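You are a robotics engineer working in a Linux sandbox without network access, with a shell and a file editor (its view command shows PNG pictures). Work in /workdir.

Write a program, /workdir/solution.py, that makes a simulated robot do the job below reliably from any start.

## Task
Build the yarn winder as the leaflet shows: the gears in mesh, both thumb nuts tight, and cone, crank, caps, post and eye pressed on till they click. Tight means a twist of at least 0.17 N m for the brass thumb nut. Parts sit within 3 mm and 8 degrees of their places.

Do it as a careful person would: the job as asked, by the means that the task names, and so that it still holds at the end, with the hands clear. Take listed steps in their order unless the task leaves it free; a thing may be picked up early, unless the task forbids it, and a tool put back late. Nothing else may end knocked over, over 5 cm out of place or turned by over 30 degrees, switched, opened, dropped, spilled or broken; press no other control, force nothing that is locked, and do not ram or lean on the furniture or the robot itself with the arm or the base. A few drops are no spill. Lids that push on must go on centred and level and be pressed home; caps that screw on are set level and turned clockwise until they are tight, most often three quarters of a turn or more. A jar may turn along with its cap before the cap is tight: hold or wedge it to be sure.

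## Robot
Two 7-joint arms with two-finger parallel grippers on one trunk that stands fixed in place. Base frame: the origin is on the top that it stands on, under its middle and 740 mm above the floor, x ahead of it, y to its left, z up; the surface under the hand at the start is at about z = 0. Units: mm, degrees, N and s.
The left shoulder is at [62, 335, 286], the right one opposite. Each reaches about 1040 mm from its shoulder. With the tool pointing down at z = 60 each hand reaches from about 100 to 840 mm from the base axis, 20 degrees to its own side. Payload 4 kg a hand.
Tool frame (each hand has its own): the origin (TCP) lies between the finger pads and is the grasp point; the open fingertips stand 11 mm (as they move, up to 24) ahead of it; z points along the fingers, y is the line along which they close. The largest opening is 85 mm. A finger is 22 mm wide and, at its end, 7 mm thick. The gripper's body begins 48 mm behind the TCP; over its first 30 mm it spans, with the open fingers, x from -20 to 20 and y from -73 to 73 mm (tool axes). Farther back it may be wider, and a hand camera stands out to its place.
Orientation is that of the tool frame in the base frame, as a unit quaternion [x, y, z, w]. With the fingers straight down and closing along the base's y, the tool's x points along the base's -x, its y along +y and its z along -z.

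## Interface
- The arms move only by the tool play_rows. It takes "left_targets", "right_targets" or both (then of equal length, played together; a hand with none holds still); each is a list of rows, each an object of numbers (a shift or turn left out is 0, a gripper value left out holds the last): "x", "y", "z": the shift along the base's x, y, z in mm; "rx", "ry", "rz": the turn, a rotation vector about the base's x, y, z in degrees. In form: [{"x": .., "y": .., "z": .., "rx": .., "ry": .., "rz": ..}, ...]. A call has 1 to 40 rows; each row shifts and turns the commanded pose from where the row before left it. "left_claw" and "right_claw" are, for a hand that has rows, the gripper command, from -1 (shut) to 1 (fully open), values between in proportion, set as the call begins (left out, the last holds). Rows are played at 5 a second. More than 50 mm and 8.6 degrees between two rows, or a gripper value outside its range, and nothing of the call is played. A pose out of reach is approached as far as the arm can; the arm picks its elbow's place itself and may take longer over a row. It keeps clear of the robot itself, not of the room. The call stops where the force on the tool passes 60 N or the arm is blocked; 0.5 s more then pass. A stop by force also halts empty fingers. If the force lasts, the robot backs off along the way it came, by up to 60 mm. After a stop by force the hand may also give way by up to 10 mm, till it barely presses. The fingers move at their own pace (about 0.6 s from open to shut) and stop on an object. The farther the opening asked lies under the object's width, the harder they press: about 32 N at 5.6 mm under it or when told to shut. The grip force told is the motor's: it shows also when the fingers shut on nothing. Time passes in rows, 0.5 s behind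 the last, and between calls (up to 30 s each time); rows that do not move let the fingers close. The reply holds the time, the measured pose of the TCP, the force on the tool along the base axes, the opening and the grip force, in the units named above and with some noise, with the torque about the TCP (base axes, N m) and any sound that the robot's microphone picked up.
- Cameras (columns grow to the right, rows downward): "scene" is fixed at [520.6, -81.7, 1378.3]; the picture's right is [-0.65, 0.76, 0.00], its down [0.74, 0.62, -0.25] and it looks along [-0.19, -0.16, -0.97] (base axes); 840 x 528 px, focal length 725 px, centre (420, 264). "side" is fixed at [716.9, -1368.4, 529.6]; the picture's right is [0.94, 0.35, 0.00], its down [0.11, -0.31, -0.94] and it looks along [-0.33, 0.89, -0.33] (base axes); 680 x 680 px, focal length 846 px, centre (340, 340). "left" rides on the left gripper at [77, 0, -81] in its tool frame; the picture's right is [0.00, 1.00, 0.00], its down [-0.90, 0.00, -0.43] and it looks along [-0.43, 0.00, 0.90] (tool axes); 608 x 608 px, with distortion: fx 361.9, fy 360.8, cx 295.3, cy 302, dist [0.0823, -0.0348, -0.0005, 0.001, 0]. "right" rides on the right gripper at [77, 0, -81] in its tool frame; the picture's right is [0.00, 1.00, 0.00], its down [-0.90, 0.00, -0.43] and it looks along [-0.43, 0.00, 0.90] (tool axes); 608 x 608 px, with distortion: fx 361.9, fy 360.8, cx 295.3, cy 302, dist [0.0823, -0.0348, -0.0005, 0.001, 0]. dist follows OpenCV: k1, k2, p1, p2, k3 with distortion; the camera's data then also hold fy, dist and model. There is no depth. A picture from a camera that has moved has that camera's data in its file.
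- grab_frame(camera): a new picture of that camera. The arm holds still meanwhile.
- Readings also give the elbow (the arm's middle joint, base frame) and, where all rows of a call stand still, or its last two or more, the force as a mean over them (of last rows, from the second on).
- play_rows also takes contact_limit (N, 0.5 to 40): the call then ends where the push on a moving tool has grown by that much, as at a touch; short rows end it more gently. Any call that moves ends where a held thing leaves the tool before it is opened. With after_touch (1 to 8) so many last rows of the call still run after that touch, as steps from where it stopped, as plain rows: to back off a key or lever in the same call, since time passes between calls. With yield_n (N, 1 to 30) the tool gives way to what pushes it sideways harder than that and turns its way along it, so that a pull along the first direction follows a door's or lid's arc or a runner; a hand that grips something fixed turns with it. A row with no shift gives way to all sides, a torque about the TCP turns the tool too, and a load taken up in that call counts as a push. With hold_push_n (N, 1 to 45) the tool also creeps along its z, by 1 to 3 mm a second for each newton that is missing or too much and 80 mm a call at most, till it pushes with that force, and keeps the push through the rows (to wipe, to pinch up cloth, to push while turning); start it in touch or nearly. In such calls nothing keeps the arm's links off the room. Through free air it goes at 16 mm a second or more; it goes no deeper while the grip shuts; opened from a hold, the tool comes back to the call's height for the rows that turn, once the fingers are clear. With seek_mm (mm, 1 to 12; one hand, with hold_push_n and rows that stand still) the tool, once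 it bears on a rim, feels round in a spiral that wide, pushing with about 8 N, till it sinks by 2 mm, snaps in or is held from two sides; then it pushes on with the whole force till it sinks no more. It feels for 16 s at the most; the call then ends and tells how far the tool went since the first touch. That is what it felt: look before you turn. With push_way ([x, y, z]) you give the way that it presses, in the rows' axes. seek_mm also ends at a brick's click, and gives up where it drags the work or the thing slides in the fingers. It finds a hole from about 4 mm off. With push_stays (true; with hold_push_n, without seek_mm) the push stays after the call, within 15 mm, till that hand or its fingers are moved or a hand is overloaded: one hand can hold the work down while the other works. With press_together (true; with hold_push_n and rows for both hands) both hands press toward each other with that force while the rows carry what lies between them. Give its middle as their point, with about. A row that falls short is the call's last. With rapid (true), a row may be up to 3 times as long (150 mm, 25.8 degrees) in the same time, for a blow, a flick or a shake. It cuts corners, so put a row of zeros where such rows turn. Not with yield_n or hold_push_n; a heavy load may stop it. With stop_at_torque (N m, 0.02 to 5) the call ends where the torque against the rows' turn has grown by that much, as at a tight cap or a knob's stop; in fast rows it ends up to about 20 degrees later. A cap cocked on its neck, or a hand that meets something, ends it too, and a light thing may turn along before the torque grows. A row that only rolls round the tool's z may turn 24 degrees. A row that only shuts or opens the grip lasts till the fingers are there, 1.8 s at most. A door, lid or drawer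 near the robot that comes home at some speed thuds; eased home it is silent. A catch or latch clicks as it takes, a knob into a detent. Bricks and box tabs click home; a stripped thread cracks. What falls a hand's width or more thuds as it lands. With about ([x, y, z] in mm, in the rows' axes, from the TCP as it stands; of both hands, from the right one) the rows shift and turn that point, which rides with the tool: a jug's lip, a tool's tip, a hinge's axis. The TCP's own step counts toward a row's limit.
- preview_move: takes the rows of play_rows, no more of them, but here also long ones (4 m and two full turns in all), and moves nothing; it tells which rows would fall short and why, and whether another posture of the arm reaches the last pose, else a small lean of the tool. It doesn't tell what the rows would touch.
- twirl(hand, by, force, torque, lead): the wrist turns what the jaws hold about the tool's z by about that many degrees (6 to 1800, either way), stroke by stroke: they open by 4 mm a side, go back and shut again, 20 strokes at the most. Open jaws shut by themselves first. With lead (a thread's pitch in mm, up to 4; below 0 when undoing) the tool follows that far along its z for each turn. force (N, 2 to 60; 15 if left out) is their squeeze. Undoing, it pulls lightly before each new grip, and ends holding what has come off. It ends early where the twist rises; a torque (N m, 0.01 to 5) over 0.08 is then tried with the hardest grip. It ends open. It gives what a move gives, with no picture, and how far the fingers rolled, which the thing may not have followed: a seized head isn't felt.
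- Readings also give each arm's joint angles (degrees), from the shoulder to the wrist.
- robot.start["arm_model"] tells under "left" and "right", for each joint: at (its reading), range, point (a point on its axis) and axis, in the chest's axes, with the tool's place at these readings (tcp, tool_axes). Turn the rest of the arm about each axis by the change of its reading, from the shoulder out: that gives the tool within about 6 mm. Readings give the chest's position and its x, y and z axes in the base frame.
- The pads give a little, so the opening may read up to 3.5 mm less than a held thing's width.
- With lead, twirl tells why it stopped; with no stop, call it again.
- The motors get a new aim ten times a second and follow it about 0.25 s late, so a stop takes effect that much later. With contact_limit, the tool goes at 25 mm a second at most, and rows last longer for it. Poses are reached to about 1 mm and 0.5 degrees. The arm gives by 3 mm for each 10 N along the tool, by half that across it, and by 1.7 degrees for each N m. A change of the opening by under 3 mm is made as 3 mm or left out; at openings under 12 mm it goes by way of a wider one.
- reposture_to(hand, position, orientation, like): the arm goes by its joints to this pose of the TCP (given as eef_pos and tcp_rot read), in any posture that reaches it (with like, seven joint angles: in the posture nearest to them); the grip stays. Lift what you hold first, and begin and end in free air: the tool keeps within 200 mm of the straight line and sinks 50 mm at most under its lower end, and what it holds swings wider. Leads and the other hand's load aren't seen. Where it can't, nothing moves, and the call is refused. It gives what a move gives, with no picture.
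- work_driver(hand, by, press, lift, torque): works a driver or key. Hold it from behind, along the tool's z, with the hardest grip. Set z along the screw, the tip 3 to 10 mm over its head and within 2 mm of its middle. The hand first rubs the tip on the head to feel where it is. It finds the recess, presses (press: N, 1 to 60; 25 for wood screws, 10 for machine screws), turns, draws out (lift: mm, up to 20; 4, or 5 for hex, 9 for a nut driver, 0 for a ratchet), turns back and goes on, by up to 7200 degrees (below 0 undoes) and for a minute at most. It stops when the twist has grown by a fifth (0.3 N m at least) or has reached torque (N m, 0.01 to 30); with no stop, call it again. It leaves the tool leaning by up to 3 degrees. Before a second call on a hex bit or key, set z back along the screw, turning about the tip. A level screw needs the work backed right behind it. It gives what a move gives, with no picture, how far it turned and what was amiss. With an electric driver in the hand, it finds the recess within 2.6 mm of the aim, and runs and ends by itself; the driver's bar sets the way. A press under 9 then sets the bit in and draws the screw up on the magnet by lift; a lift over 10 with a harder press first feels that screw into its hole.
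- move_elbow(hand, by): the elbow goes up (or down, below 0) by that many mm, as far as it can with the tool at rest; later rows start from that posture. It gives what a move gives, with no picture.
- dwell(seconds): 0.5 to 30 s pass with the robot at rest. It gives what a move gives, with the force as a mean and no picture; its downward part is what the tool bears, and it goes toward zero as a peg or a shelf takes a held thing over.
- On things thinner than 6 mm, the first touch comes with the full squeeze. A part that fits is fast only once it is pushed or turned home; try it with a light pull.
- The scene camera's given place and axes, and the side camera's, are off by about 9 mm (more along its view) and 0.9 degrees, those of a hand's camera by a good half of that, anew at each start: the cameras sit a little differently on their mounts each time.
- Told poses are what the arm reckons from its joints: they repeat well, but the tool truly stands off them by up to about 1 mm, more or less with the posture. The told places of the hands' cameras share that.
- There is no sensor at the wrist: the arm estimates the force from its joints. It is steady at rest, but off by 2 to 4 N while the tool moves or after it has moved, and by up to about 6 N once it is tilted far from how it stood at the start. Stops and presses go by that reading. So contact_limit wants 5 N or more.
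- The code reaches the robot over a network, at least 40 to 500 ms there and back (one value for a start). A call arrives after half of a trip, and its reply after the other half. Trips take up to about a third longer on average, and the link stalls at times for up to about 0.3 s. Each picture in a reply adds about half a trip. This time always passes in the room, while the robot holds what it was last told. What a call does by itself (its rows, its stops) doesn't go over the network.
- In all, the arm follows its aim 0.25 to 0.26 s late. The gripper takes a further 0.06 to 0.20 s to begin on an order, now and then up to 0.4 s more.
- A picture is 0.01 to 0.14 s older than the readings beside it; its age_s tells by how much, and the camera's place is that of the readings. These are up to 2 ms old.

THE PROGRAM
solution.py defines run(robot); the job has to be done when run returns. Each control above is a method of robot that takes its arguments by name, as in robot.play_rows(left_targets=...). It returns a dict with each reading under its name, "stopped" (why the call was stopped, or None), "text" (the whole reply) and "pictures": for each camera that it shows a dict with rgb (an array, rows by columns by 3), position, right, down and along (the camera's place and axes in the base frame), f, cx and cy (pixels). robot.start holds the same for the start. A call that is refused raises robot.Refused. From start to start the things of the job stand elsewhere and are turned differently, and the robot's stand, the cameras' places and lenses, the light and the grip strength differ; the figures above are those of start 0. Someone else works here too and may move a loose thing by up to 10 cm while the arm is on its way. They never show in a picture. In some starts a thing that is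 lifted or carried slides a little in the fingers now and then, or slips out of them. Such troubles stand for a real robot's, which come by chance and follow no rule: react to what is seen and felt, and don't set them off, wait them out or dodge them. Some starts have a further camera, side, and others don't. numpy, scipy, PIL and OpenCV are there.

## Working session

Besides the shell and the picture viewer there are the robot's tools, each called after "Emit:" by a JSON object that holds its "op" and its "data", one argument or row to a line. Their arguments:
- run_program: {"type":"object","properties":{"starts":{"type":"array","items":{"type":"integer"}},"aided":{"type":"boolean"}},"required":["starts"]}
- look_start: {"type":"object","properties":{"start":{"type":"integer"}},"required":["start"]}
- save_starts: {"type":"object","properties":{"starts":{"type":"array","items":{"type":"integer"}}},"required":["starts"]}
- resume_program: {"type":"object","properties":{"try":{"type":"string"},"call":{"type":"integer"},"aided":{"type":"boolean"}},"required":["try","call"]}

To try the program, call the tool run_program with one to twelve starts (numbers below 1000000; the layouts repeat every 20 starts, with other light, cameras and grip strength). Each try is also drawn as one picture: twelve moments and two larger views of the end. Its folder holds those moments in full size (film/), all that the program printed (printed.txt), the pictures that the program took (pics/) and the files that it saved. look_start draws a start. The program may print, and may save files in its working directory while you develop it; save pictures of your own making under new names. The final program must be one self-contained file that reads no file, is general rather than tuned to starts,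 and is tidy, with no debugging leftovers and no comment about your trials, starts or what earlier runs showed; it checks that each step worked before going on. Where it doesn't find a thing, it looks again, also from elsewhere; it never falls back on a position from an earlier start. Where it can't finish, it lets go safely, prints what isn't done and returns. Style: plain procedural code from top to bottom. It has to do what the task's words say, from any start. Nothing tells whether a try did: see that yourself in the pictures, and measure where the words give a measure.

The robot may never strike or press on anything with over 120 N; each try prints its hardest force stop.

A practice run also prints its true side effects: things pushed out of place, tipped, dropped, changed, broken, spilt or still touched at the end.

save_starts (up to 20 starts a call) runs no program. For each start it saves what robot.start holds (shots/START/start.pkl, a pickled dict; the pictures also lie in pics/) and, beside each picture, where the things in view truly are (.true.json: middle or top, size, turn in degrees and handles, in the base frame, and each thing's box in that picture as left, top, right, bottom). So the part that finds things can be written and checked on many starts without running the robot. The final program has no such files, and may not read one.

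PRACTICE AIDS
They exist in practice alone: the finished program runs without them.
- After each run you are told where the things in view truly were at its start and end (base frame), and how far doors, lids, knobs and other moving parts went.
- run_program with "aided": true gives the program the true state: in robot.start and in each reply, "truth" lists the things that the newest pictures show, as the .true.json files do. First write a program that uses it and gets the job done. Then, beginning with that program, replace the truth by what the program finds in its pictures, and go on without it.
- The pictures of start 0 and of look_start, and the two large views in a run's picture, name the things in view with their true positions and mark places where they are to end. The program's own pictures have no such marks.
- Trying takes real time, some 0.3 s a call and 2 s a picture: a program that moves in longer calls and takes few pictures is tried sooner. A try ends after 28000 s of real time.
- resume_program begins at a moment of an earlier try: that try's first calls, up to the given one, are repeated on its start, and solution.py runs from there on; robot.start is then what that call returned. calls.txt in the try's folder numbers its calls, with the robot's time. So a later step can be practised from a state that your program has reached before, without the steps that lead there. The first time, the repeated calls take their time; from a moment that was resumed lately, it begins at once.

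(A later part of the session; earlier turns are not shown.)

```bash
cd /workdir && cat src/f_find.py src/f_parts.py
```

```text
# ---------------------------------------------------------------- finding the base and the room

def purple(view):
    return (view.lab[..., 1] - view.lab[..., 2] > 30) & (view.clear > 0)


def spot_base(view):
    """Lays the base's outline over the purple that a view shows. Returns how well it is filled, and its pose."""
    ground = np.stack(np.meshgrid(np.arange(-100, 900, 4), np.arange(-800, 800, 4), [12]), axis=-1)[:, :, 0]
    pixels = project(view, ground)
    cover = sample(np.float32(purple(view)), pixels) * in_sight(view, pixels)
    patch = np.stack(np.meshgrid(np.arange(-136, 137, 4), np.arange(-136, 137, 4), [0]), axis=-1)[:, :, 0]
    best = (0, 0, (0, 0))
    for yaw in range(-180, 0, 3):
        outside = np.max(np.abs(apply(spin(-yaw), patch)[..., :2]) - (110, 40), axis=-1)
        kernel = (outside <= 0) * 1.0 - (np.abs(outside - 14) < 6)
        fill = cv2.filter2D(np.float32(cover), -1, np.float32(kernel / np.sum(outside <= 0)))
        best = max(best, (fill.max(), yaw, np.unravel_index(fill.argmax(), fill.shape)))
    return best[0], pose(ground[best[2]] * (1, 1, 0)) @ spin(best[1])


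def find_base():
    """The rough pose of the base. Where the arms hide it, they draw back and all cameras look."""
    best = spot_base(world.first_views["scene"])
    for radius, yaw in ((330, 180), (330, 90), (330, 270), (480, 180)):
        if best[0] > 0.75:
            break
        for hand in HANDS:
            foot = world.arms[hand].shoulder * (1, 1, 0)
            follow_route(hand, pose(foot) @ spin(heading(tool(hand)[:3, 3] - foot)) @ pointing((radius, 0, 380), yaw), None)
        best = max([best] + [spot_base(photograph(name)) for name in ("scene", *HANDS)], key=lambda found: found[0])
    log("base spotted", best[0], fmt(best[1]))  #D
    if best[0] < 0.45:
        raise Setback("the base was not found")
    return best[1]


def lay_out_room():
    """Places the wall, and for now the leaflet, by the base."""
    world.room = world.base.T
    world.wall = np.r_[-world.room[:3, 1], world.room[:3, 1] @ world.room[:3, 3] + 340]
    world.leaflet.T = world.room @ pose((0, 160, 0))
    note_room()


def view_from(hand, T):
    """A stand-in for the view that a hand's camera would have at tool pose T."""
    first = world.first_views[hand]
    return Record(**{**vars(first), "told": T @ inv(first.tool) @ first.told})


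def look_down(target, height, worth, hands=HANDS):
    """Takes a picture of a place, from the viewpoint at a height over it that is worth most. None if there is no way."""
    cloud, options = obstacles(), []
    for hand, yaw, tilt in itertools.product(hands, range(0, 360, 30), (20, 0, -25, -45)):
        T = pointing((0, 0, target[2] + height), yaw, tilt)
        T = pose(target - on_level(view_from(hand, T), [(304, 225)], target[2])[0]) @ T
        cost = effort(hand, [T, raised(T, 50)], 85, cloud, 25) + 30 * (hand != world.last_hand)
        if cost < np.inf:
            options.append((worth(view_from(hand, T)) * np.exp(-cost / 250), hand, T))
    for _, hand, T in sorted(options, key=lambda option: -option[0])[:4]:
        if travel(hand, T, 85):
            return photograph(hand)
    return None


def fit_base(views, spread):
    """Fits the base and the camera's mount together, first by colour and then by edges. Returns the score."""
    for view in views:
        view.outline = cv2.GaussianBlur(np.float32(purple(view)) * 60, (0, 0), 1)[..., None]
    start = world.base.T
    spread = (spread, spread, 0.1, 0, 0, spread / 4)
    T = fit_thing(world.base, views, spread, reaches=(30, 20, 12, 8, 4), calibrate=True, layer="outline")[0]
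    world.base.T, score = fit_thing(world.base, views, spread, T, reaches=(4, 3, 2, 1.5, 1.5), calibrate=True)
    log("fit base", views[0].name, len(views), step_between(start, world.base.T), world.mounts[views[0].name], "%.2f" % score)  #D
    return score


def novelty(view, earlier_views):
    return min([norm(step_between(view.told, earlier.told)[3:]) for earlier in earlier_views] + [110])


def calibrate(hand, base_known):
    """Finds how a hand's camera sits on its mount, from views of the base taken from different sides."""
    views = []

    def worth(view):
        corners = in_sight(view, project(view, apply(world.base.T, SHAPES["base"].hulls[0])), 25)
        return (0.05 + corners.mean()) * novelty(view, views)

    for count in range(6):
        view = look_down(world.base.T[:3, 3], 135, worth, [hand])
        if view is None:
            break
        fill, T = spot_base(view)
        log("calib view", hand, fmt(view.tool), "fill %.2f" % fill, step_between(world.base.T, T))  #D
        if fill > 0.75 and norm(T[:3, 3] - world.base.T[:3, 3]) > 35:
            views, base_known = [], False
        if fill > 0.75 and not base_known:
            world.base.T = T
        views.append(view)
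        if len(views) >= 3:
            world.mounts.pop(hand, None)
            if fit_base(views, 0.3 if base_known else 10) > 0.4:
                for v in views: keep("calib", v, None, 304, 1)  #D
                return views
    raise Setback(f"the {hand} camera could not be checked on the base")


def find_leaflet(views):
    """Tries the leaflet's outline and panels at all likely places, and fits the best."""
    scores, start = 0, world.room @ pose((0, 165, 0))
    shifts = np.array(list(itertools.product(range(-72, 73, 4), range(-32, 33, 4), [0])))
    for view in views:
        points = visible_edges(view, [Record(kind="leaflet", T=start)], [])[0][::4]
        light = view.lab[..., 0]
        lines = np.minimum(np.hypot(cv2.Sobel(light, -1, 1, 0), cv2.Sobel(light, -1, 0, 1)), 25) * view.clear
        lines = cv2.GaussianBlur(lines, (0, 0), 1.5) - cv2.GaussianBlur(lines, (0, 0), 6)
        if len(points):
            pixels = [project(view, apply(start @ spin(yaw) @ inv(start), points) + shifts[:, None] @ start[:3, :3].T)
                      for yaw in range(-4, 5)]
            scores = scores + np.array([np.sum(sample(lines, p) * in_sight(view, p), axis=1) for p in pixels])
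    yaw, shift = np.unravel_index(np.argmax(scores), np.shape(scores))
    start = start @ pose(shifts[shift], (0, 0, yaw - 4))
    world.leaflet.T, score = fit_thing(world.leaflet, views, (4, 4, 0.1, 0, 0, 1), start, reaches=(4, 2, 1.5))
    log("leaflet", fmt(inv(world.room) @ start), fmt(inv(world.room) @ world.leaflet.T), "%.2f" % score)  #D
    note_room()


def set_up(robot):
    """Gets to know the arms, the cameras and the room. Returns the pictures taken on the way."""
    vars(world).update(robot=robot, now=robot.start, mounts={}, things=[], barred=[], click_heard=False, last_hand=None,
                       last_seen=None, setbacks=0, winder_lost=False, wall=np.array([-1, 0, 0, 2000]), built={},
                       backdrop=np.nan)
    world.calls, world.shots = 0, []  #D
    world.arms = {hand: read_arm(robot.start, hand) for hand in HANDS}
    world.first_views = {name: make_view(name, robot.start["pictures"][name]) for name in ("scene", *HANDS)}
    add_thing("pole", np.eye(4))
    for hand in HANDS:
        add_thing("foot", pose(world.arms[hand].shoulder * (1, 1, 0)))
    note_room()
    world.base = world.built["base"] = add_thing("base", find_base())
    world.leaflet = add_thing("leaflet", np.eye(4))
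    lay_out_room()
    first, second = sorted(HANDS, key=lambda hand: abs(norm(world.arms[hand].shoulder - world.base.T[:3, 3]) - 520))
    views = calibrate(first, False)
    lay_out_room()
    views += calibrate(second, True)
    find_leaflet(views)
    return views
# ---------------------------------------------------------------- finding the parts

COLOURS = {"bush": "brass", "nut": "brass", "pinion": "blue", "platter": "blue", "drive gear": "green",
           "green cap": "green", "eye": "green", "crank": "purple", "spacer": "black", "end cap": "black",
           "double gear": "white", "cone": "white", "grip": "white", "bridge": "grey", "post": "grey"}
TINTS = {"purple": 1, "blue": 2, "green": 3, "brass": 4}
HIDDEN_TURNS = {"pinion": range(-72, 73, 36), "double gear": range(-90, 90, 9), "drive gear": range(-80, 81, 20),
                "post": range(-45, 45, 15), "bridge": (0, 180)}
OTHER_TILTS = {"bush": [180], "nut": [180], "platter": [135, 180], "drive gear": [35], "double gear": [180],
               "green cap": [180], "end cap": [135, 180], "crank": [180]}
TABLE = np.stack(np.meshgrid(np.arange(-625, 576, 25), np.arange(-400, 326, 25), [6]), axis=-1)[:, :, 0]


def lying(kind, roll=0, tilt=90):
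    """The pose in which a part comes to rest when it is tipped so that its side at heading roll rises."""
    shape, T = SHAPES[kind], pose(turn=(0, -tilt, 0)) @ spin(-roll)
    for _ in range(3):
        hull = cv2.convexHull(np.float32(apply(T, shape.corners)[:, [0, 2]]))[:, 0]
        after = np.roll(hull, -1, axis=0)
        weight_at = apply(T, shape.centroid)[0]
        under = (hull[:, 0] <= weight_at) != (after[:, 0] <= weight_at)
        run = (after - hull)[under][np.argmin((hull + after)[under, 1])]
        T = pose(turn=(0, wrap(heading(run), 180), 0)) @ T
    return raised(T, -apply(T, shape.corners)[:, 2].min())


@functools.cache
def attitudes(kind):
    """The ways in which a part may rest on the table."""
    if kind == "bridge":
        return [np.eye(4), pose((0, 0, 12))]
    on_a_side = [lying(kind, roll) for roll in {"crank": (97.4, -97.4), "eye": (0, 90)}.get(kind, (0,))]
    return [np.eye(4)] + on_a_side + [lying(kind, 0, tilt) for tilt in OTHER_TILTS.get(kind, ())]


def is_round(kind, T):
    return kind not in (*HIDDEN_TURNS, "crank", "eye") and abs(T[2, 2]) > 0.97


def unlike_ground(tone, usable, outside, tolerance):
    """Which pixels are unlike the ground around them. outside: how far each lies beyond that sort of ground."""
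    sure = usable & (outside < -25)
    if sure.sum() < 400:
        return np.ones_like(sure)
    usual = ground = np.median(tone[sure], axis=0)
    for slack in (2.2, 1.2, 1):
        alike = usable & (outside < 40) & (norm((tone - ground) / tolerance, axis=2) < slack)
        sums = np.dstack([tone * alike[..., None], np.float32(alike)])
        sums = cv2.resize(sums, None, fx=1 / 8, fy=1 / 8, interpolation=cv2.INTER_AREA)
        sums = cv2.resize(cv2.GaussianBlur(sums, (0, 0), 3.5), tone.shape[1::-1])
        ground = (sums[..., :3] + 0.003 * usual) / (sums[..., 3:] + 0.003)
    return (outside >= 40) | (norm((tone - ground) / tolerance, axis=2) > 1)


def is_loose(thing):
    return thing.kind in COLOURS and not thing.hand and all(thing is not built for built in world.built.values())


def loose_parts(kind=None):
    return [thing for thing in world.things if is_loose(thing) and kind in (None, thing.kind)]


def beside(view, things):
    """Which pixels of a view are well clear of these things."""
    hulls = [apply(thing.T, hull) for thing in things for hull in SHAPES[thing.kind].hulls]
    image = paint(view, np.ones_like(view.clear), hulls, 0) if hulls else np.ones_like(view.clear)
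    return cv2.erode(image, np.ones((9, 9)), borderValue=0) > 0


def blank_out(view, things):
    """Leaves known things out of the search in a view."""
    view.open &= beside(view, things)
    view.masks = {colour: mask * view.open for colour, mask in view.masks.items()}


def tint_of(kind):
    return TINTS.get(COLOURS.get(kind), 0) if kind != "base" else TINTS["purple"]


def tone_of(rgb, window):
    """A smoothed picture as lightness, warmth and greenness."""
    smooth = cv2.GaussianBlur(np.float32(cv2.medianBlur(rgb, window)), (0, 0), 0.7)
    return np.log(smooth + 8) @ np.float32([[1 / 3, 1, -0.5], [1 / 3, 0, 1], [1 / 3, -1, -0.5]])


def tints(tone):
    warm, green = tone[..., 1], tone[..., 2]
    return np.select([green < -0.15, warm < -0.35, green - warm / 2 > 0.12, (warm > 0.6) | (green > 0.12)],
                     list(TINTS.values()))


def sort_pixels(view, anywhere=False):
    """Notes where a view may show loose parts, and what stands out from the table there, by colour.

    With anywhere, the winder and the far ends of the table count too.
    """
    tone = tone_of(view.rgb, 5)
    light, warm, view.tint = tone[..., 0], tone[..., 1], tints(tone)
    coarse = np.stack(np.meshgrid(*[np.arange(3.5, size, 8) for size in view.size]), axis=-1)
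    ground = apply(inv(world.room), on_level(view, coarse, 0)).reshape(*coarse.shape[:2], 3)
    x, y, _ = cv2.split(cv2.resize(ground, view.size))
    built = [*world.built.values(), Record(kind="pins", T=world.base.T)]
    table, free = (view.clear > 0) & (y < 370) & beside(view, all_but(*loose_parts(), *built)), beside(view, built)
    view.open = table & free & (np.abs(x) < 580) & (y > -420) & (y < 350)
    off_mat = np.maximum(np.abs(x) - 400, np.abs(y) - 150)
    odd = unlike_ground(tone, view.open, off_mat, (0.25, 0.05, 0.05))
    odd &= unlike_ground(tone, view.open & (warm > 0.21), -off_mat, (0.3, 0.15, 0.07))
    odd |= cv2.dilate(np.uint8(free), np.ones((17, 17))) == 0
    for tint in range(5) if anywhere else ():
        view.open |= table & (view.tint == tint) & beside(view, [thing for thing in built if tint_of(thing.kind) == tint])
    plain = view.tint == 0
    masks = {"white": plain & (light > 4.3), "grey": plain, "black": plain & (light < 4.85)}
    masks.update({colour: view.tint == tint for colour, tint in TINTS.items()})
    masks["brass"] |= plain & (light > 5.35)
    view.masks = {colour: cv2.morphologyEx(np.uint8(view.open & odd & mask), cv2.MORPH_OPEN, np.ones((3, 3)))
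                  for colour, mask in masks.items()}


def match_outline(view, kind, T, reach):
    """Slides a part's outline over the pixels of its colour. Returns the best fit, the share in sight and the pose."""
    shape = SHAPES[kind]
    pixels = project(view, apply(T, shape.corners))
    corner = np.floor(pixels.min(axis=0)).astype(int) - 8
    size = (pixels.max(axis=0) + 9 - corner).astype(int)
    if size.max() > 700 or np.any(corner > view.size) or np.any(corner + size < 0):
        return 0, 0, T
    inside = paint(view, np.zeros(size[::-1], np.uint8), [apply(T, hull) for hull in shape.hulls], 1, corner)
    ring = cv2.dilate(inside, np.ones((12, 12))) - cv2.dilate(inside, np.ones((4, 4)))
    shifts = np.linspace(-reach, reach, min(reach + 1, 13)).round().astype(int)
    shares = []
    for zone in (inside, ring):
        rows, columns = np.unravel_index(np.resize(np.flatnonzero(zone), 1 + zone.sum())[::1 + zone.sum() // 150], zone.shape)
        at = (np.clip(rows + corner[1] + shifts[:, None, None], 0, view.size[1] - 1),
              np.clip(columns + corner[0] + shifts[:, None], 0, view.size[0] - 1))
        shares += [view.masks[COLOURS[kind]][at].mean(axis=2), view.open[at].mean(axis=2) + 0.01]
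    fit, share = shares[0] / shares[1] - shares[2] / shares[3], shares[1]
    row, column = np.unravel_index(np.argmax(fit * np.sqrt(share)), fit.shape)
    middle = apply(T, shape.middle)
    moved = on_level(view, project(view, middle) + shifts[[column, row]], middle[2])[0]
    return fit[row, column], share[row, column], pose(moved - middle) @ T


def turned_about_middle(kind, T, angle):
    middle = apply(T, SHAPES[kind].middle)
    return pose(middle) @ spin(angle) @ pose(-middle) @ T


def not_below_table(kind, T):
    return raised(T, max(-apply(T, SHAPES[kind].corners)[:, 2].min(), 0))


def settle(kind, T, views, reaches=(6, 3, 2, 1.5)):
    """Fits a part that rests on the table to the edges in the views. Returns its pose and the score."""
    spread = (3, 3, 0.3, 0, 0, 0 if is_round(kind, T) else 8)
    frame = pose(apply(T, SHAPES[kind].middle))
    motion, score = fit_edges([Record(kind=kind, T=T)], views, spread, reaches, frame, all_but(*loose_parts()))
    return motion @ T, score


def settle_at_any_turn(kind, T, views):
    """The same, for parts whose outline says little about the way they are turned."""
    T, score = settle(kind, T, views)
    if kind not in HIDDEN_TURNS or abs(T[2, 2]) < 0.97:
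        return T, score
    fits = [settle(kind, turned_about_middle(kind, T, angle), views, (3, 2, 1.5)) for angle in HIDDEN_TURNS[kind]]
    return max(fits, key=lambda fit: fit[1])


def floor_at(view, pixel):
    """The height of what a part seen at this pixel would lie on: the bridge, the base or the table."""
    for name, floor in (("bridge", 54), ("base", 14)):
        if name in world.built:
            place = apply(inv(world.built[name].T), on_level(view, pixel, floor + 7)[0])
            if np.all(np.abs(place[:2]) < SHAPES[name].corners[:, :2].max(axis=0)):
                return floor
    return 0


def guesses(view, kind, least_fit=0.5):
    """Yields the poses in which a part of this kind would explain a patch of its colour, and how well."""
    shape = SHAPES[kind]
    _, _, patches, centres = cv2.connectedComponentsWithStats(view.masks[COLOURS[kind]])
    for (_, _, width, height, area), centre in zip(patches[1:], centres[1:]):
        scale = view.lens[0, 0] / norm(on_level(view, centre, 10)[0] - camera(view)[:3, 3])
        extents = np.sort(np.ptp(shape.corners, axis=0)) * scale
        if scale < 0.55 or not 0.3 * extents[0] * extents[1] < area < 10 * extents[1] * extents[2]:
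            continue
        for attitude in attitudes(kind):
            attitude = raised(attitude, floor_at(view, centre))
            middle = apply(attitude, shape.middle)
            T = pose(on_level(view, centre, middle[2])[0] - middle) @ attitude
            any_turn = is_round(kind, T) or kind in HIDDEN_TURNS and kind != "bridge" and abs(T[2, 2]) > 0.97
            reach = int(max(width, height) // 3 + 3)
            for turns in ([0], [0]) if any_turn else (range(0, 360, 24), (-8, 0, 8), (-3, 0, 3)):
                matches = [match_outline(view, kind, turned_about_middle(kind, T, turn), reach) for turn in turns]
                fit, share, T = max(matches, key=lambda match: match[0] * np.sqrt(match[1]))
                reach = max(reach // 3, 3)
            if fit > least_fit and share > least_fit + 0.05:
                yield T, fit


def weigh(guess, view):
    """Adds what a view says for or against a guess, weighted by how well it shows that place."""
    fit, share, T = match_outline(view, guess.kind, guess.T, 4)
    distance = norm(guess.T[:3, 3] - camera(view)[:3, 3])
    if share > 0.5 and distance < 650:
        weight = (share * min(330 / distance, 1.2)) ** 2
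        guess.evidence += weight * fit * max(settle(guess.kind, start, [view], (3, 2, 1.5))[1] for start in (T, guess.T)) if fit > 0.3 else 0
        guess.weight += weight
        guess.views += [view] * int(fit > 0.3)
    usual = lean(guess.T) < 10 or guess.kind in ("cone", "crank", "eye")
    guess.rank = guess.evidence / (guess.weight + 0.3) * (1 if usual else 0.6)


def missing_kinds():
    kinds = [step.kind for step in STEPS]
    return [kind for kind in COLOURS if kinds.count(kind) > sum(thing.kind == kind for thing in world.things)]


def overlap(first, second):
    clouds = [apply(thing.T, SHAPES[thing.kind].cloud) for thing in (first, second)]
    return cdist(*clouds).min() < 2.5 or norm(clouds[0].mean(axis=0) - clouds[1].mean(axis=0)) < 15


def add_guesses(pool, view, views):
    """Weighs the guesses so far against a new view, and adds those that it suggests."""
    sort_pixels(view)
    blank_out(view, loose_parts())
    views.append(view)
    for guess in pool:
        weigh(guess, view)
    for kind in missing_kinds():
        for T, _ in guesses(view, kind):
            T, score = settle(kind, T, [view])
            if score > 0.2 or kind in HIDDEN_TURNS and score > 0.12:
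                pool.append(Record(kind=kind, T=settle_at_any_turn(kind, T, [view])[0], evidence=0, weight=0, views=[]))
                for each in views:
                    weigh(pool[-1], each)


def accept_guesses(pool, views, least_rank):
    """Puts the parts on the map that are sure enough. Returns the guesses that are still open."""
    undecided = []
    for guess in sorted(pool, key=lambda guess: -guess.rank):
        if guess.rank < 0.08 or guess.kind not in missing_kinds() or any(overlap(guess, part) for part in loose_parts()):
            continue
        rivals = [other.rank for other in pool if other.kind != guess.kind and norm(other.T[:2, 3] - guess.T[:2, 3]) < 20]
        needed = least_rank * (0.75 if COLOURS[guess.kind] == "grey" else 1.3 if is_round(guess.kind, guess.T) else 1)
        if guess.rank < max(needed, 1.25 * max(rivals, default=0)):
            undecided.append(guess)
            continue
        nearest = sorted(guess.views, key=lambda view: norm(guess.T[:3, 3] - view.told[:3, 3]))[:3]
        new = [add_thing(guess.kind, settle_at_any_turn(guess.kind, guess.T, nearest)[0])]
        log("found", guess.kind, fmt(new[0].T), "rank %.2f weight %.1f" % (guess.rank, guess.weight))  #D
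        if guess.kind == "bridge" and guess.T[2, 3] > 6:
            new.append(add_thing("rest", raised(new[0].T, -new[0].T[2, 3])))
        for view in views:
            blank_out(view, new)
    return undecided


def shown(view):
    """How well a view shows each place of the table, from 0 to 1."""
    points, eye = apply(world.room, TABLE.reshape(-1, 3)), camera(view)[:3, 3]
    quality = np.clip((700 - norm(points - eye, axis=1)) / 300, 0, 1) * in_sight(view, project(view, points), 25)
    for thing in world.things:
        if SHAPES[thing.kind].radius > 150:
            back, index = inv(thing.T), np.flatnonzero(quality)
            quality[index[hidden(SHAPES[thing.kind], apply(back, eye), apply(back, points[index]))]] = 0
    return quality.reshape(TABLE.shape[:2])


def around(point, radius):
    """Weights for the places of the table, which fall off with the distance from a point."""
    return np.exp(-(norm(TABLE - apply(inv(world.room), point * (1, 1, 0)), axis=2) / radius) ** 2)


def likely_places():
    x, y = TABLE[..., 0], TABLE[..., 1]
    weights = np.clip((540 - np.abs(x)) / 80, 0.1, 1) * np.clip((380 - np.abs(y + 40)) / 80, 0.1, 1)
    return weights * ((np.abs(x) > 200) | (y < 170))


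def look_where_wanted(wanted, height):
    """Takes a picture of the part of the table that is most wanted. Returns the place aimed at, and the view or None."""
    dense = cv2.GaussianBlur(wanted, (0, 0), 1 if height < 200 else 2.5, borderType=cv2.BORDER_CONSTANT)
    target = apply(world.room, TABLE[np.unravel_index(dense.argmax(), dense.shape)])
    return target, look_down(target, height, lambda view: np.sum(wanted * shown(view)))


def survey(first_views=()):
    """Looks over the table till all parts are on the map, with a closer look in between where a guess is in doubt."""
    wanted, pool, views, fresh = likely_places(), [], [], list(first_views)
    patience = np.ones_like(wanted)
    for count in range(24):
        for view in fresh:
            wanted *= 1 - 0.8 * shown(view)
            add_guesses(pool, view, views)
            pool = accept_guesses(pool, views, 0.5 if view is not fresh[-1] else 0.3 if count < 14 else 0.2)
        if not missing_kinds():
            break
        doubts = sum((guess.rank * around(guess.T[:3, 3], 35) * patience for guess in pool[:3]), 0 * wanted)
        closer = count > 1 and count % 2 == 0 and doubts.max() > 0.13
        target, view = look_where_wanted(doubts, 160) if closer else look_where_wanted(wanted, 250)
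        patience *= 1 - 0.6 * around(target, 60) * closer
        log("search", count, missing_kinds(), target.round(), [(g.kind, round(float(g.rank), 2)) for g in pool[:3]])  #D
        wanted *= 1 - 0.5 * around(target, 90)
        fresh = [view] if view else []


def look_at_loose_part(part, view):
    """Measures where a part stands, from close by, and notes the parts around it that are gone."""
    sort_pixels(view, True)
    for thing in loose_parts():
        fit, share, _ = match_outline(view, thing.kind, thing.T, 8)
        if thing is not part and world.setbacks < 2 and share > 0.9 and fit < 0.15 and norm(thing.T[:3, 3] - view.told[:3, 3]) < 300:
            log("gone?", thing.kind, fmt(thing.T), fit, share)  #D
            lose(thing)
    fit, share, shifted = match_outline(view, part.kind, part.T, 24)
    T, score = max([settle(part.kind, start, [view], (8, 5, 3, 2, 1.5)) for start in (part.T, shifted)], key=lambda fit: fit[1])
    T, score = settle_at_any_turn(part.kind, T, [view])
    log("look", part.kind, step_between(part.T, T), "fit %.2f share %.2f score %.2f" % (fit, share, score))  #D
    if score < 0.2 or score < 0.35 and fit < 0.35:
        keep("miss_" + part.kind, view, part.T[:3, 3], 200, 2)  #D
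        lose(part)
    part.T = not_below_table(part.kind, T)
    if world.last_seen is not None:
        raise Setback("a part is not where it was")
```

```bash
cd /workdir && cat src/f_refind.py src/h_handle.py
```

```text
# ---------------------------------------------------------------- finding a part again, however it lies

FLOORS = (0, 14, 54)
REVERSIBLE = ("spacer", "grip", "bridge")


def look_around(kind, point):
    """Pictures of a place from close by, from three sides."""
    views, probes = [], point + 9 * np.vstack([np.eye(3), -np.eye(3)[:2]])

    def worth(view):
        eye, seen = view.told[:3, 3], np.ones(len(probes), bool)
        for thing in world.things:
            seen &= ~hidden(SHAPES[thing.kind], apply(inv(thing.T), eye), apply(inv(thing.T), probes))
        ways = np.array([(0, 0, 1)] + [unit(earlier.told[:3, 3] - point) for earlier in views])
        return (seen.mean() + 0.05) * np.prod(norm(ways - unit(eye - point), axis=1) + 0.1)

    for _ in range(3):
        attempts = (look_down(point, height + SHAPES[kind].radius, worth) for height in (65, 105, 165))
        views += itertools.islice(filter(None, attempts), 1)
    for view in views:
        sort_pixels(view, True)
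        blank_out(view, loose_parts())
    return views


def colour_votes(kind, point, views):
    """How far the views agree that the places around a point have a part's colour. Returns a lookup and the best place."""
    shape = SHAPES[kind]
    cell = np.clip(shape.radius / 12, 1.5, 3.5)
    corner, size = point * (1, 1, 0) - (shape.radius + 45, shape.radius + 45, 0), 2 * shape.radius + 90
    grid = corner + np.stack(np.mgrid[:size:cell, :size:cell, :125:cell], axis=-1)
    votes = 0
    for view in views:
        against = 0.5 * view.open + 0.5 * (view.tint != tint_of(kind)) * view.clear
        image = cv2.GaussianBlur(np.float32(np.where(view.masks[COLOURS[kind]], 1, -against)), (0, 0), 1.5)
        pixels = project(view, grid)
        votes = votes + sample(image, pixels) * in_sight(view, pixels) / len(views)
    dense = gaussian_filter(votes, np.ptp(shape.corners, axis=0).min() / 4 / cell, mode="constant")
    dense *= np.exp(-(norm(grid - point, axis=-1) / (shape.radius + 70)) ** 2)
    votes = np.pad(gaussian_filter(votes, 0.7), 1, constant_values=-1)

    def lookup(points):
        index = np.clip(((points - corner) / cell + 1.5).astype(int), 0, np.array(votes.shape) - 1)
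        return votes[index[..., 0], index[..., 1], index[..., 2]]

    return lookup, grid[np.unravel_index(dense.argmax(), dense.shape)]


def rough_poses(kind, lookup, centre):
    """Moves and turns a swarm of poses into a part's colour. Returns the best that differ from each other."""
    shape = SHAPES[kind]
    probes = shape.cloud[::1 + len(shape.cloud) // 100] - shape.middle
    R = Rotation.random(500, random_state=0).as_matrix()
    places = centre + R[::-1, 0] * shape.radius / 4
    for size in np.geomspace(1, 0.08, 12):
        turns = Rotation.from_rotvec(0.4 * size * np.vstack([np.eye(3), -np.eye(3), np.zeros((7, 3))])).as_matrix()
        shifts = 0.3 * size * shape.radius * np.vstack([np.zeros((7, 3)), np.eye(3), -np.eye(3)])
        turned, shifted = turns @ R[:, None], places[:, None] + shifts
        fits = lookup(probes @ turned.swapaxes(2, 3) + shifted[:, :, None]).mean(axis=2)
        best = np.arange(len(R)), fits.argmax(axis=1)
        R, places, fits = turned[best], shifted[best], fits[best]
    chosen = []
    for i in np.argsort(-fits):
        T = pose(places[i], Rotation.from_matrix(R[i]).as_rotvec(degrees=True)) @ pose(-shape.middle)
        if len(chosen) < 20 and all(difference(kind, T, other) > 0.35 for other in chosen):
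            chosen.append(T)
    middle = pose(apply(chosen[0], shape.middle), (0, 0, heading(chosen[0][:3, 0])))
    return chosen + [middle @ pose(turn=(turn, 0, 0)) @ pose(-shape.middle) for turn in (0, 180)]


def telling_axes(kind):
    """The axes of a part whose directions tell how it lies."""
    return [0, 2] if kind in ("bridge", "crank", "eye") else [2]


def difference(kind, A, B):
    return max(np.abs(A - B)[:3, telling_axes(kind)].max(), norm(apply(A - B, SHAPES[kind].middle)) / 30)


def at_rest(kind, T):
    """The poses near T in which a part rests evenly on the table, the base or the bridge."""
    middle, axes, result = apply(T, SHAPES[kind].middle), telling_axes(kind), []
    for attitude, floor in itertools.product(attitudes(kind), FLOORS):
        (xx, xy), (yx, yy) = T[:2, axes] @ attitude[:2, axes].T
        even = raised(spin(heading((xx + yy, yx - xy))) @ attitude, floor)
        offset = middle - apply(even, SHAPES[kind].middle)
        if abs(offset[2]) < 7 and np.abs(even - T)[:3, axes].max() < 0.45:
            result.append(pose(offset * (1, 1, 0)) @ even)
    return result


def variants(kind, T):
    """Poses that are easily mistaken for T: turned over, shifted, tipped."""
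    shape = SHAPES[kind]
    middle, step = pose(shape.middle), 2 + shape.radius / 8
    changes = [pose((0, 0, z), (180, 0, 0)) for z in (-4, 0, 4)] + [pose(turn=(0, 180, 0)), spin(180)]
    changes += [pose(way * step) for way in np.vstack([np.eye(3), -np.eye(3)])]
    changes += [pose(turn=way * 250 / step / 3) for way in np.vstack([np.eye(3), -np.eye(3)])]
    return [T @ middle @ change @ inv(middle) for change in changes]


def rate_pose(kind, T, views, lookup, even):
    """A candidate and its merit: the length of edges that it explains, less where its colour or place is unlikely."""
    thing, cloud, others = Record(kind=kind, T=T), apply(T, SHAPES[kind].cloud), all_but(*loose_parts())
    lengths = np.array([visible_edges(view, [thing], others)[3].sum() for view in views])
    scores = np.array([fit_edges([thing], [view], (0.3, 0.3, 0.3, 0, 0, 0), (2, 1.5), others=others)[1] for view in views])
    low = cloud[:, 2].min()
    off = max(-low - 1, min(low - 1.5, abs(low - 14) - 1.5, cdist(cloud[::3], obstacles()).min() - 4), 0)
    thing.score, thing.colour = scores @ lengths / (lengths.sum() + 1), lookup(cloud).mean()
    thing.merit = (thing.score - 0.15) * lengths.sum() * max(0.6 + thing.colour, 0.2) * (1.15 if even else 1 / (1 + off / 2))
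    thing.even = even  #D
    return thing


def open_steps(kind):
    """The steps whose seats are ready for a part of this kind, and may have caught one as it fell."""
    return [step for step in STEPS if step.kind == kind and step.name not in world.built and step.on in world.built]


def best_pose(kind, point, views):
    """The pose, free in all directions, that explains the views best."""
    lookup, centre = colour_votes(kind, point, views)
    starts, fits, varied = rough_poses(kind, lookup, centre), [], []
    for start in [raised(seat_of(step), height) for step in open_steps(kind) for height in range(0, int(step.entry), 4)]:
        if norm(apply(start, SHAPES[kind].middle) - point) < 40:
            T = fit_thing(Record(kind=kind, T=start), views, (0.5, 0.5, 2, 0, 0, 10))[0]
            fits.append(rate_pose(kind, T, views, lookup, True))
    for _ in range(5):
        for start in starts:
            motion, score = fit_edges([Record(kind=kind, T=start)], views, (3, 3, 3, 10, 10, 10), (9, 6, 4, 2.5, 1.5),
                                      pose(apply(start, SHAPES[kind].middle)), all_but(*loose_parts()))
            fits.append(rate_pose(kind, motion @ start, views, lookup, False))
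            fits += [rate_pose(kind, settle(kind, even, views)[0], views, lookup, True) for even in at_rest(kind, fits[-1].T)]
        fits.sort(key=lambda fit: -fit.merit)
        new = [fit.T for fit in fits if all(difference(kind, fit.T, T) > 0.15 for T in varied)][:1]
        if fits[0].score > 0.45 and any(difference(kind, fits[0].T, T) < 0.15 for T in varied):
            break
        starts, varied = [start for T in new for start in variants(kind, T)], varied + new
    return fits[0]


def examine(suspect):
    """Takes a close look at a place. Notes how the part would lie there, and how sure that is."""
    views, shape = look_around(suspect.kind, suspect.point), SHAPES[suspect.kind]
    suspect.certainty = 0
    if len(views) > 1:
        fit = best_pose(suspect.kind, suspect.point, views)
        turn_over = 180 * (suspect.kind in REVERSIBLE and lean(fit.T) > 90)
        suspect.T = not_below_table(suspect.kind, fit.T @ pose(shape.middle, (turn_over, 0, 0)) @ pose(-shape.middle))
        suspect.certainty = fit.merit / shape.radius * (fit.score > (0.28 if fit.colour > 0.1 else 0.38) and fit.colour > -0.3)
        log("examined", suspect.kind, suspect.point.round(), "promise %.2f" % suspect.promise, fmt(suspect.T), "score %.2f colour %.2f even %d certainty %.1f" % (fit.score, fit.colour, fit.even, suspect.certainty))  #D
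        for i, view in enumerate(views): keep("exam%d_" % i + suspect.kind, view, apply(suspect.T, shape.middle), 60 + 2 * shape.radius, 200 / (60 + 2 * shape.radius), [suspect])  #D


def suspects_in(view):
    """Yields the places where a view may show a missing part."""
    sort_pixels(view, True)
    blank_out(view, loose_parts())
    for kind in missing_kinds():
        for T, fit in guesses(view, kind, 0.2):
            T, score = settle(kind, T, [view])
            point = apply(T, SHAPES[kind].middle)
            promise = fit * score * min(400 / norm(point - view.told[:3, 3]), 1) ** 2 * (1.5 if tint_of(kind) else 1)
            yield Record(kind=kind, point=point, promise=promise * is_on_table(point, 0))


def is_on_table(point, margin):
    x, y, _ = apply(inv(world.room), point)
    return -620 - margin < x < 560 + margin and -395 - margin < y < 340 + margin


def look_at_scene():
    """A picture of the fixed camera; it counts as clear where no arm is in the way."""
    view = photograph("scene")
    ball = 100 * unit(np.array(list(itertools.product((-1, 0, 1), repeat=3))))
    for hand in HANDS:
        limbs = links(hand, joints(hand)).reshape(3, -1, 1, 3) + ball
        paint(view, view.clear, list(limbs.reshape(3, -1, 3)), 0)
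    view.rec.joints = {h: joints(h) for h in HANDS}; view.rec.tag = ("scene", [(t.kind, t.T.copy(), t.hand) for t in world.things], dict(world.mounts))  #D
    view.tone = tone_of(view.rgb, 3)
    return view


def remember_scene():
    """Keeps how the table looks while no part is missing."""
    view = look_at_scene()
    world.backdrop = np.where(view.clear[..., None] > 0, view.tone, world.backdrop)


def suspects_in_scene():
    """Yields the places where something has turned up in the fixed camera's picture."""
    view, scale = look_at_scene(), np.float32((0.2, 0.12, 0.07))
    contrast, change = (view.tone - tone_of(view.rgb, 41)) / scale, (view.tone - world.backdrop) / scale
    news = np.fmin(norm(contrast, axis=2), np.nan_to_num(norm(change, axis=2), nan=1))
    news = cv2.GaussianBlur(np.float32(news * view.clear * beside(view, [world.base])), (0, 0), 1.8)
    for row, column in np.argwhere((news == cv2.dilate(news, np.ones((25, 25)))) & (news > 0.9)):
        point = on_level(view, (column, row), 10)[0]
        known = any(norm(apply(part.T, SHAPES[part.kind].middle) - point) < 45 for part in loose_parts())
        for kind in missing_kinds() if is_on_table(point, 60) and not known else ():
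            shade = {"black": -1, "white": 1}.get(COLOURS[kind], 0) * contrast[row, column, 0]
            alike = tints(view.tone[row, column]) == tint_of(kind) and shade >= 0
            yield Record(kind=kind, point=point, promise=min(news[row, column], 3) * (0.2 if alike else 0.05))


def find_again():
    """Looks for the parts that are missing: first where one was last seen, then farther and farther out."""
    wanted, suspects, examined = likely_places(), [], []
    if world.last_seen is not None:
        wanted = 0.02 * wanted + (wanted > 0) * (0.2 * around(world.last_seen, 300) + around(world.last_seen, 110))
        for step in [step for kind in missing_kinds() for step in open_steps(kind)]:
            point = apply(seat_of(step), SHAPES[step.kind].middle)
            suspects.append(Record(kind=step.kind, point=point, promise=0.1 + 0.22 * (norm((point - world.last_seen)[:2]) < 25)))
    world.last_seen = None
    for count in range(22):
        if not missing_kinds():
            return
        target, view = look_where_wanted(wanted, 250)
        log("search", count, missing_kinds(), target.round())  #D
        wanted *= (1 - 0.5 * around(target, 90)) * (1 - 0.8 * shown(view) if view else 1)
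        suspects += suspects_in(view) if view else []
        suspects += suspects_in_scene() if 0 < count < 12 else []
        for suspect in sorted(suspects, key=lambda suspect: -suspect.promise):
            repeats = sum(done.kind == suspect.kind and norm(done.point - suspect.point) < 35 for done in examined)
            if (suspect.kind in missing_kinds() and suspect.promise > max(0.3 * 0.85 ** count, 0.06)
                    and repeats <= count // 10 and len(examined) < 2 + count // 2 + len(missing_kinds())):
                examine(suspect)
                examined.append(suspect)
                accept_examined([suspect], 2.5)
        accept_examined(examined, 2.5 if count < 5 else 1.5)


def accept_examined(examined, least_certainty):
    for suspect in sorted(examined, key=lambda suspect: -suspect.certainty):
        if (suspect.certainty > least_certainty and suspect.kind in missing_kinds()
                and not any(overlap(suspect, part) for part in loose_parts(suspect.kind))):
            add_thing(suspect.kind, suspect.T)


# ---------------------------------------------------------------- taking and setting down

def reach(hand, goal, width=None, work=None):
    """Travels to a pose; where that fails, the pose of the work there is not planned again."""
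    if not travel(hand, goal, width):
        world.barred.append((hand, goal if work is None else work))
        raise Setback(f"the {hand} arm found no way")


def grip(part, hand, grasp):
    """Goes in along the fingers and shuts them on a part."""
    goal, before = part.T @ grasp.G, tool(hand)
    go_straight(hand, goal, contact_limit=10)
    if is_at(hand, goal):
        set_jaws(hand, 0)
    log("grip", part.kind, hand, "tilt", grasp.tilt, step_between(goal, tool(hand)), readings(hand))  #D
    if not -4 < opening(hand) - grasp.hold.width < 3:
        set_jaws(hand, grasp.opening)
        go_straight(hand, before)
        world.barred.append((hand, goal))
        raise Setback(f"the grip on the {part.kind} failed")
    in_hand = inv(tool(hand)) @ part.T
    part.in_hand = pose((0, -apply(in_hand, grasp.hold.point)[1], 0)) @ in_hand
    part.hand, part.width, part.grasp, part.attitude = hand, grasp.hold.width, grasp, attitude_of(part)


def take(part, hand, grasp):
    """Looks at a part from close by, grips it and lifts it. Leaves it if it stands other than was planned for."""
    distance, planned = stand_off(part.kind, grasp), part.T @ grasp.G
    reach(hand, backed(planned, distance), grasp.opening, planned)
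    view = photograph(hand)
    look_at_loose_part(part, view)
    keep("take_" + part.kind, view, part.T[:3, 3], 150, 2)  #D
    if norm(step_between(planned, part.T @ grasp.G)) > 9:
        return False
    go_straight(hand, backed(part.T @ grasp.G, distance - 12), grasp.opening)
    grip(part, hand, grasp)
    cloud, boxes = obstacles(), part_boxes(part.kind)
    heights = [height for height in (35, 50, 65, 80) if clearance(boxes, raised(part.T, height), cloud) > 5]
    go_straight(hand, raised(tool(hand), min(heights, default=35)))
    return True


def look_at_held_part(part, view):
    """Measures how a part sits in the fingers, where it may have slid or swung."""
    frame, reaches = view.tool @ pose(apply(part.in_hand, part.grasp.hold.point)), (9, 5, 3, 2, 1.5)
    fits = [fit_thing(part, [view], (1.5, 0.4, 0.3, 0, 0, 2), frame=frame, reaches=reaches[skip:]) for skip in (0, 2)]
    T, score = max(fits, key=lambda fit: fit[1])
    first = step_between(part.in_hand, inv(view.tool) @ T), score  #D
    best = needed = score * (1.35 if norm(T[:3, 3] - part.T[:3, 3]) < 2 else 1.1)
    for slide, swing in ((0, 0), (4, 0), (-4, 0), (0, 8), (0, -8), (0, 18), (0, -18), (9, 0)):
        start = frame @ pose((0, 0, slide), (0, swing, 0)) @ inv(frame) @ part.T
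        other, other_score = fit_thing(part, [view], (3, 0.4, 3, 0, 6, 5), start, frame=frame, reaches=reaches)
        if not slide and not swing: second = step_between(part.in_hand, inv(view.tool) @ other), other_score  #D
        other_score -= 0.006 * np.degrees(np.arccos(min(other[:3, 2] @ part.T[:3, 2], 1)))
        if other_score > best:
            T, best = other, other_score
    log("in hand", part.kind, first[0], "%.2f" % first[1], *(["USED", step_between(part.in_hand, inv(view.tool) @ T), "%.2f" % best] if best > needed else ["loose %.2f" % second[1]]))  #D
    part.T, part.in_hand = T, inv(view.tool) @ T


def set_down(part, T):
    """Brings a held part to rest on the table at pose T."""
    hand, let_go_at = part.hand, release(part.kind, T, part.grasp.G, part.width)
    reach(hand, raised(let_go_at, 30) @ inv(part.in_hand), work=let_go_at @ part.grasp.G)
    view = photograph(hand)
    look_at_held_part(part, view)
    keep("down_" + part.kind, view, part.T[:3, 3], 150, 2)  #D
    goal = let_go_at @ inv(part.in_hand)
    goal = raised(goal, max(2.5 - above_table(hand_boxes(part.width), goal), 0))
    go_straight(hand, raised(goal, 8))
    go_straight(hand, raised(goal, -2), pace=3, contact_limit=5)
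    log("set down", part.kind, step_between(T, part.T), readings(hand))  #D
    part.hand, part.T = None, T
    set_jaws(hand, part.grasp.opening)
    go_straight(hand, backed(tool(hand), stand_off(part.kind, part.grasp)))


def put_aside(part):
    """Sets a held part down at a free place: upright if its grasp allows, else as it lay."""
    for attitude in (np.eye(4), part.attitude):
        for T in itertools.islice(places_to_set_down(part, part.hand, part.grasp, attitude), 6):
            if travel(part.hand, raised(release(part.kind, T, part.grasp.G, part.width), 30) @ inv(part.in_hand)):
                return set_down(part, T)
    raise Setback(f"there is no place to set the {part.kind} down")


def shove(part):
    """Pushes a part that can't be gripped into the open, and looks where it has got to."""
    plan, world.barred = shove_plan(part), []
    if plan:
        hand, start, shift = plan
        log("shove", part.kind, hand, fmt(part.T), fmt(start), shift)  #D
        reach(hand, backed(start, 60), 0, start)
        go_straight(hand, start, 0, contact_limit=8)
        if is_at(hand, start):
            go_straight(hand, pose(shift) @ start, pace=5, contact_limit=7)
            part.T = pose(tool(hand)[:3, 3] - start[:3, 3]) @ part.T
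        log("shoved", step_between(start, tool(hand)), readings(hand))  #D
        go_straight(hand, pose(-2 * unit(shift)) @ tool(hand))
        go_straight(hand, backed(tool(hand), 60))
    lose(part)
    raise Setback(f"the {part.kind} lay where no grip was possible")


def move_to_better_place(part):
    """Stands a part up in good reach, or else clears a neighbour away from it, or else shoves it."""
    plan = detour_plan(part)
    for other in [] if plan else parts_in_the_way(part):
        plan = detour_plan(other)
        if plan:
            part = other
            break
    if not plan:
        return shove(part)
    hand, grasp, T = plan
    log("detour", part.kind, hand, grasp.tilt, fmt(part.T), "to", fmt(T))  #D
    if take(part, hand, grasp):
        set_down(part, T)


def is_on_winder(part):
    return np.all(np.abs(apply(inv(world.base.T) @ part.T, SHAPES[part.kind].middle)[:2]) < (120, 50))


def fetch(step):
    """Gets a part for the step into a hand that can build it in; one that has fallen on the winder goes first."""
    for _ in range(8):
        seat_costs, parts = {}, loose_parts(step.kind)
        parts = list(filter(is_on_winder, parts)) or parts
        plans = [direct_plan(step, part, part.T, seat_costs) + (part,) for part in parts]
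        cost, hand, grasp, part = min(plans, key=lambda plan: plan[0])
        if cost == np.inf:
            move_to_better_place(part)
        elif take(part, hand, grasp):
            return part
    raise Setback(f"the {step.kind} could not be brought to hand")
```

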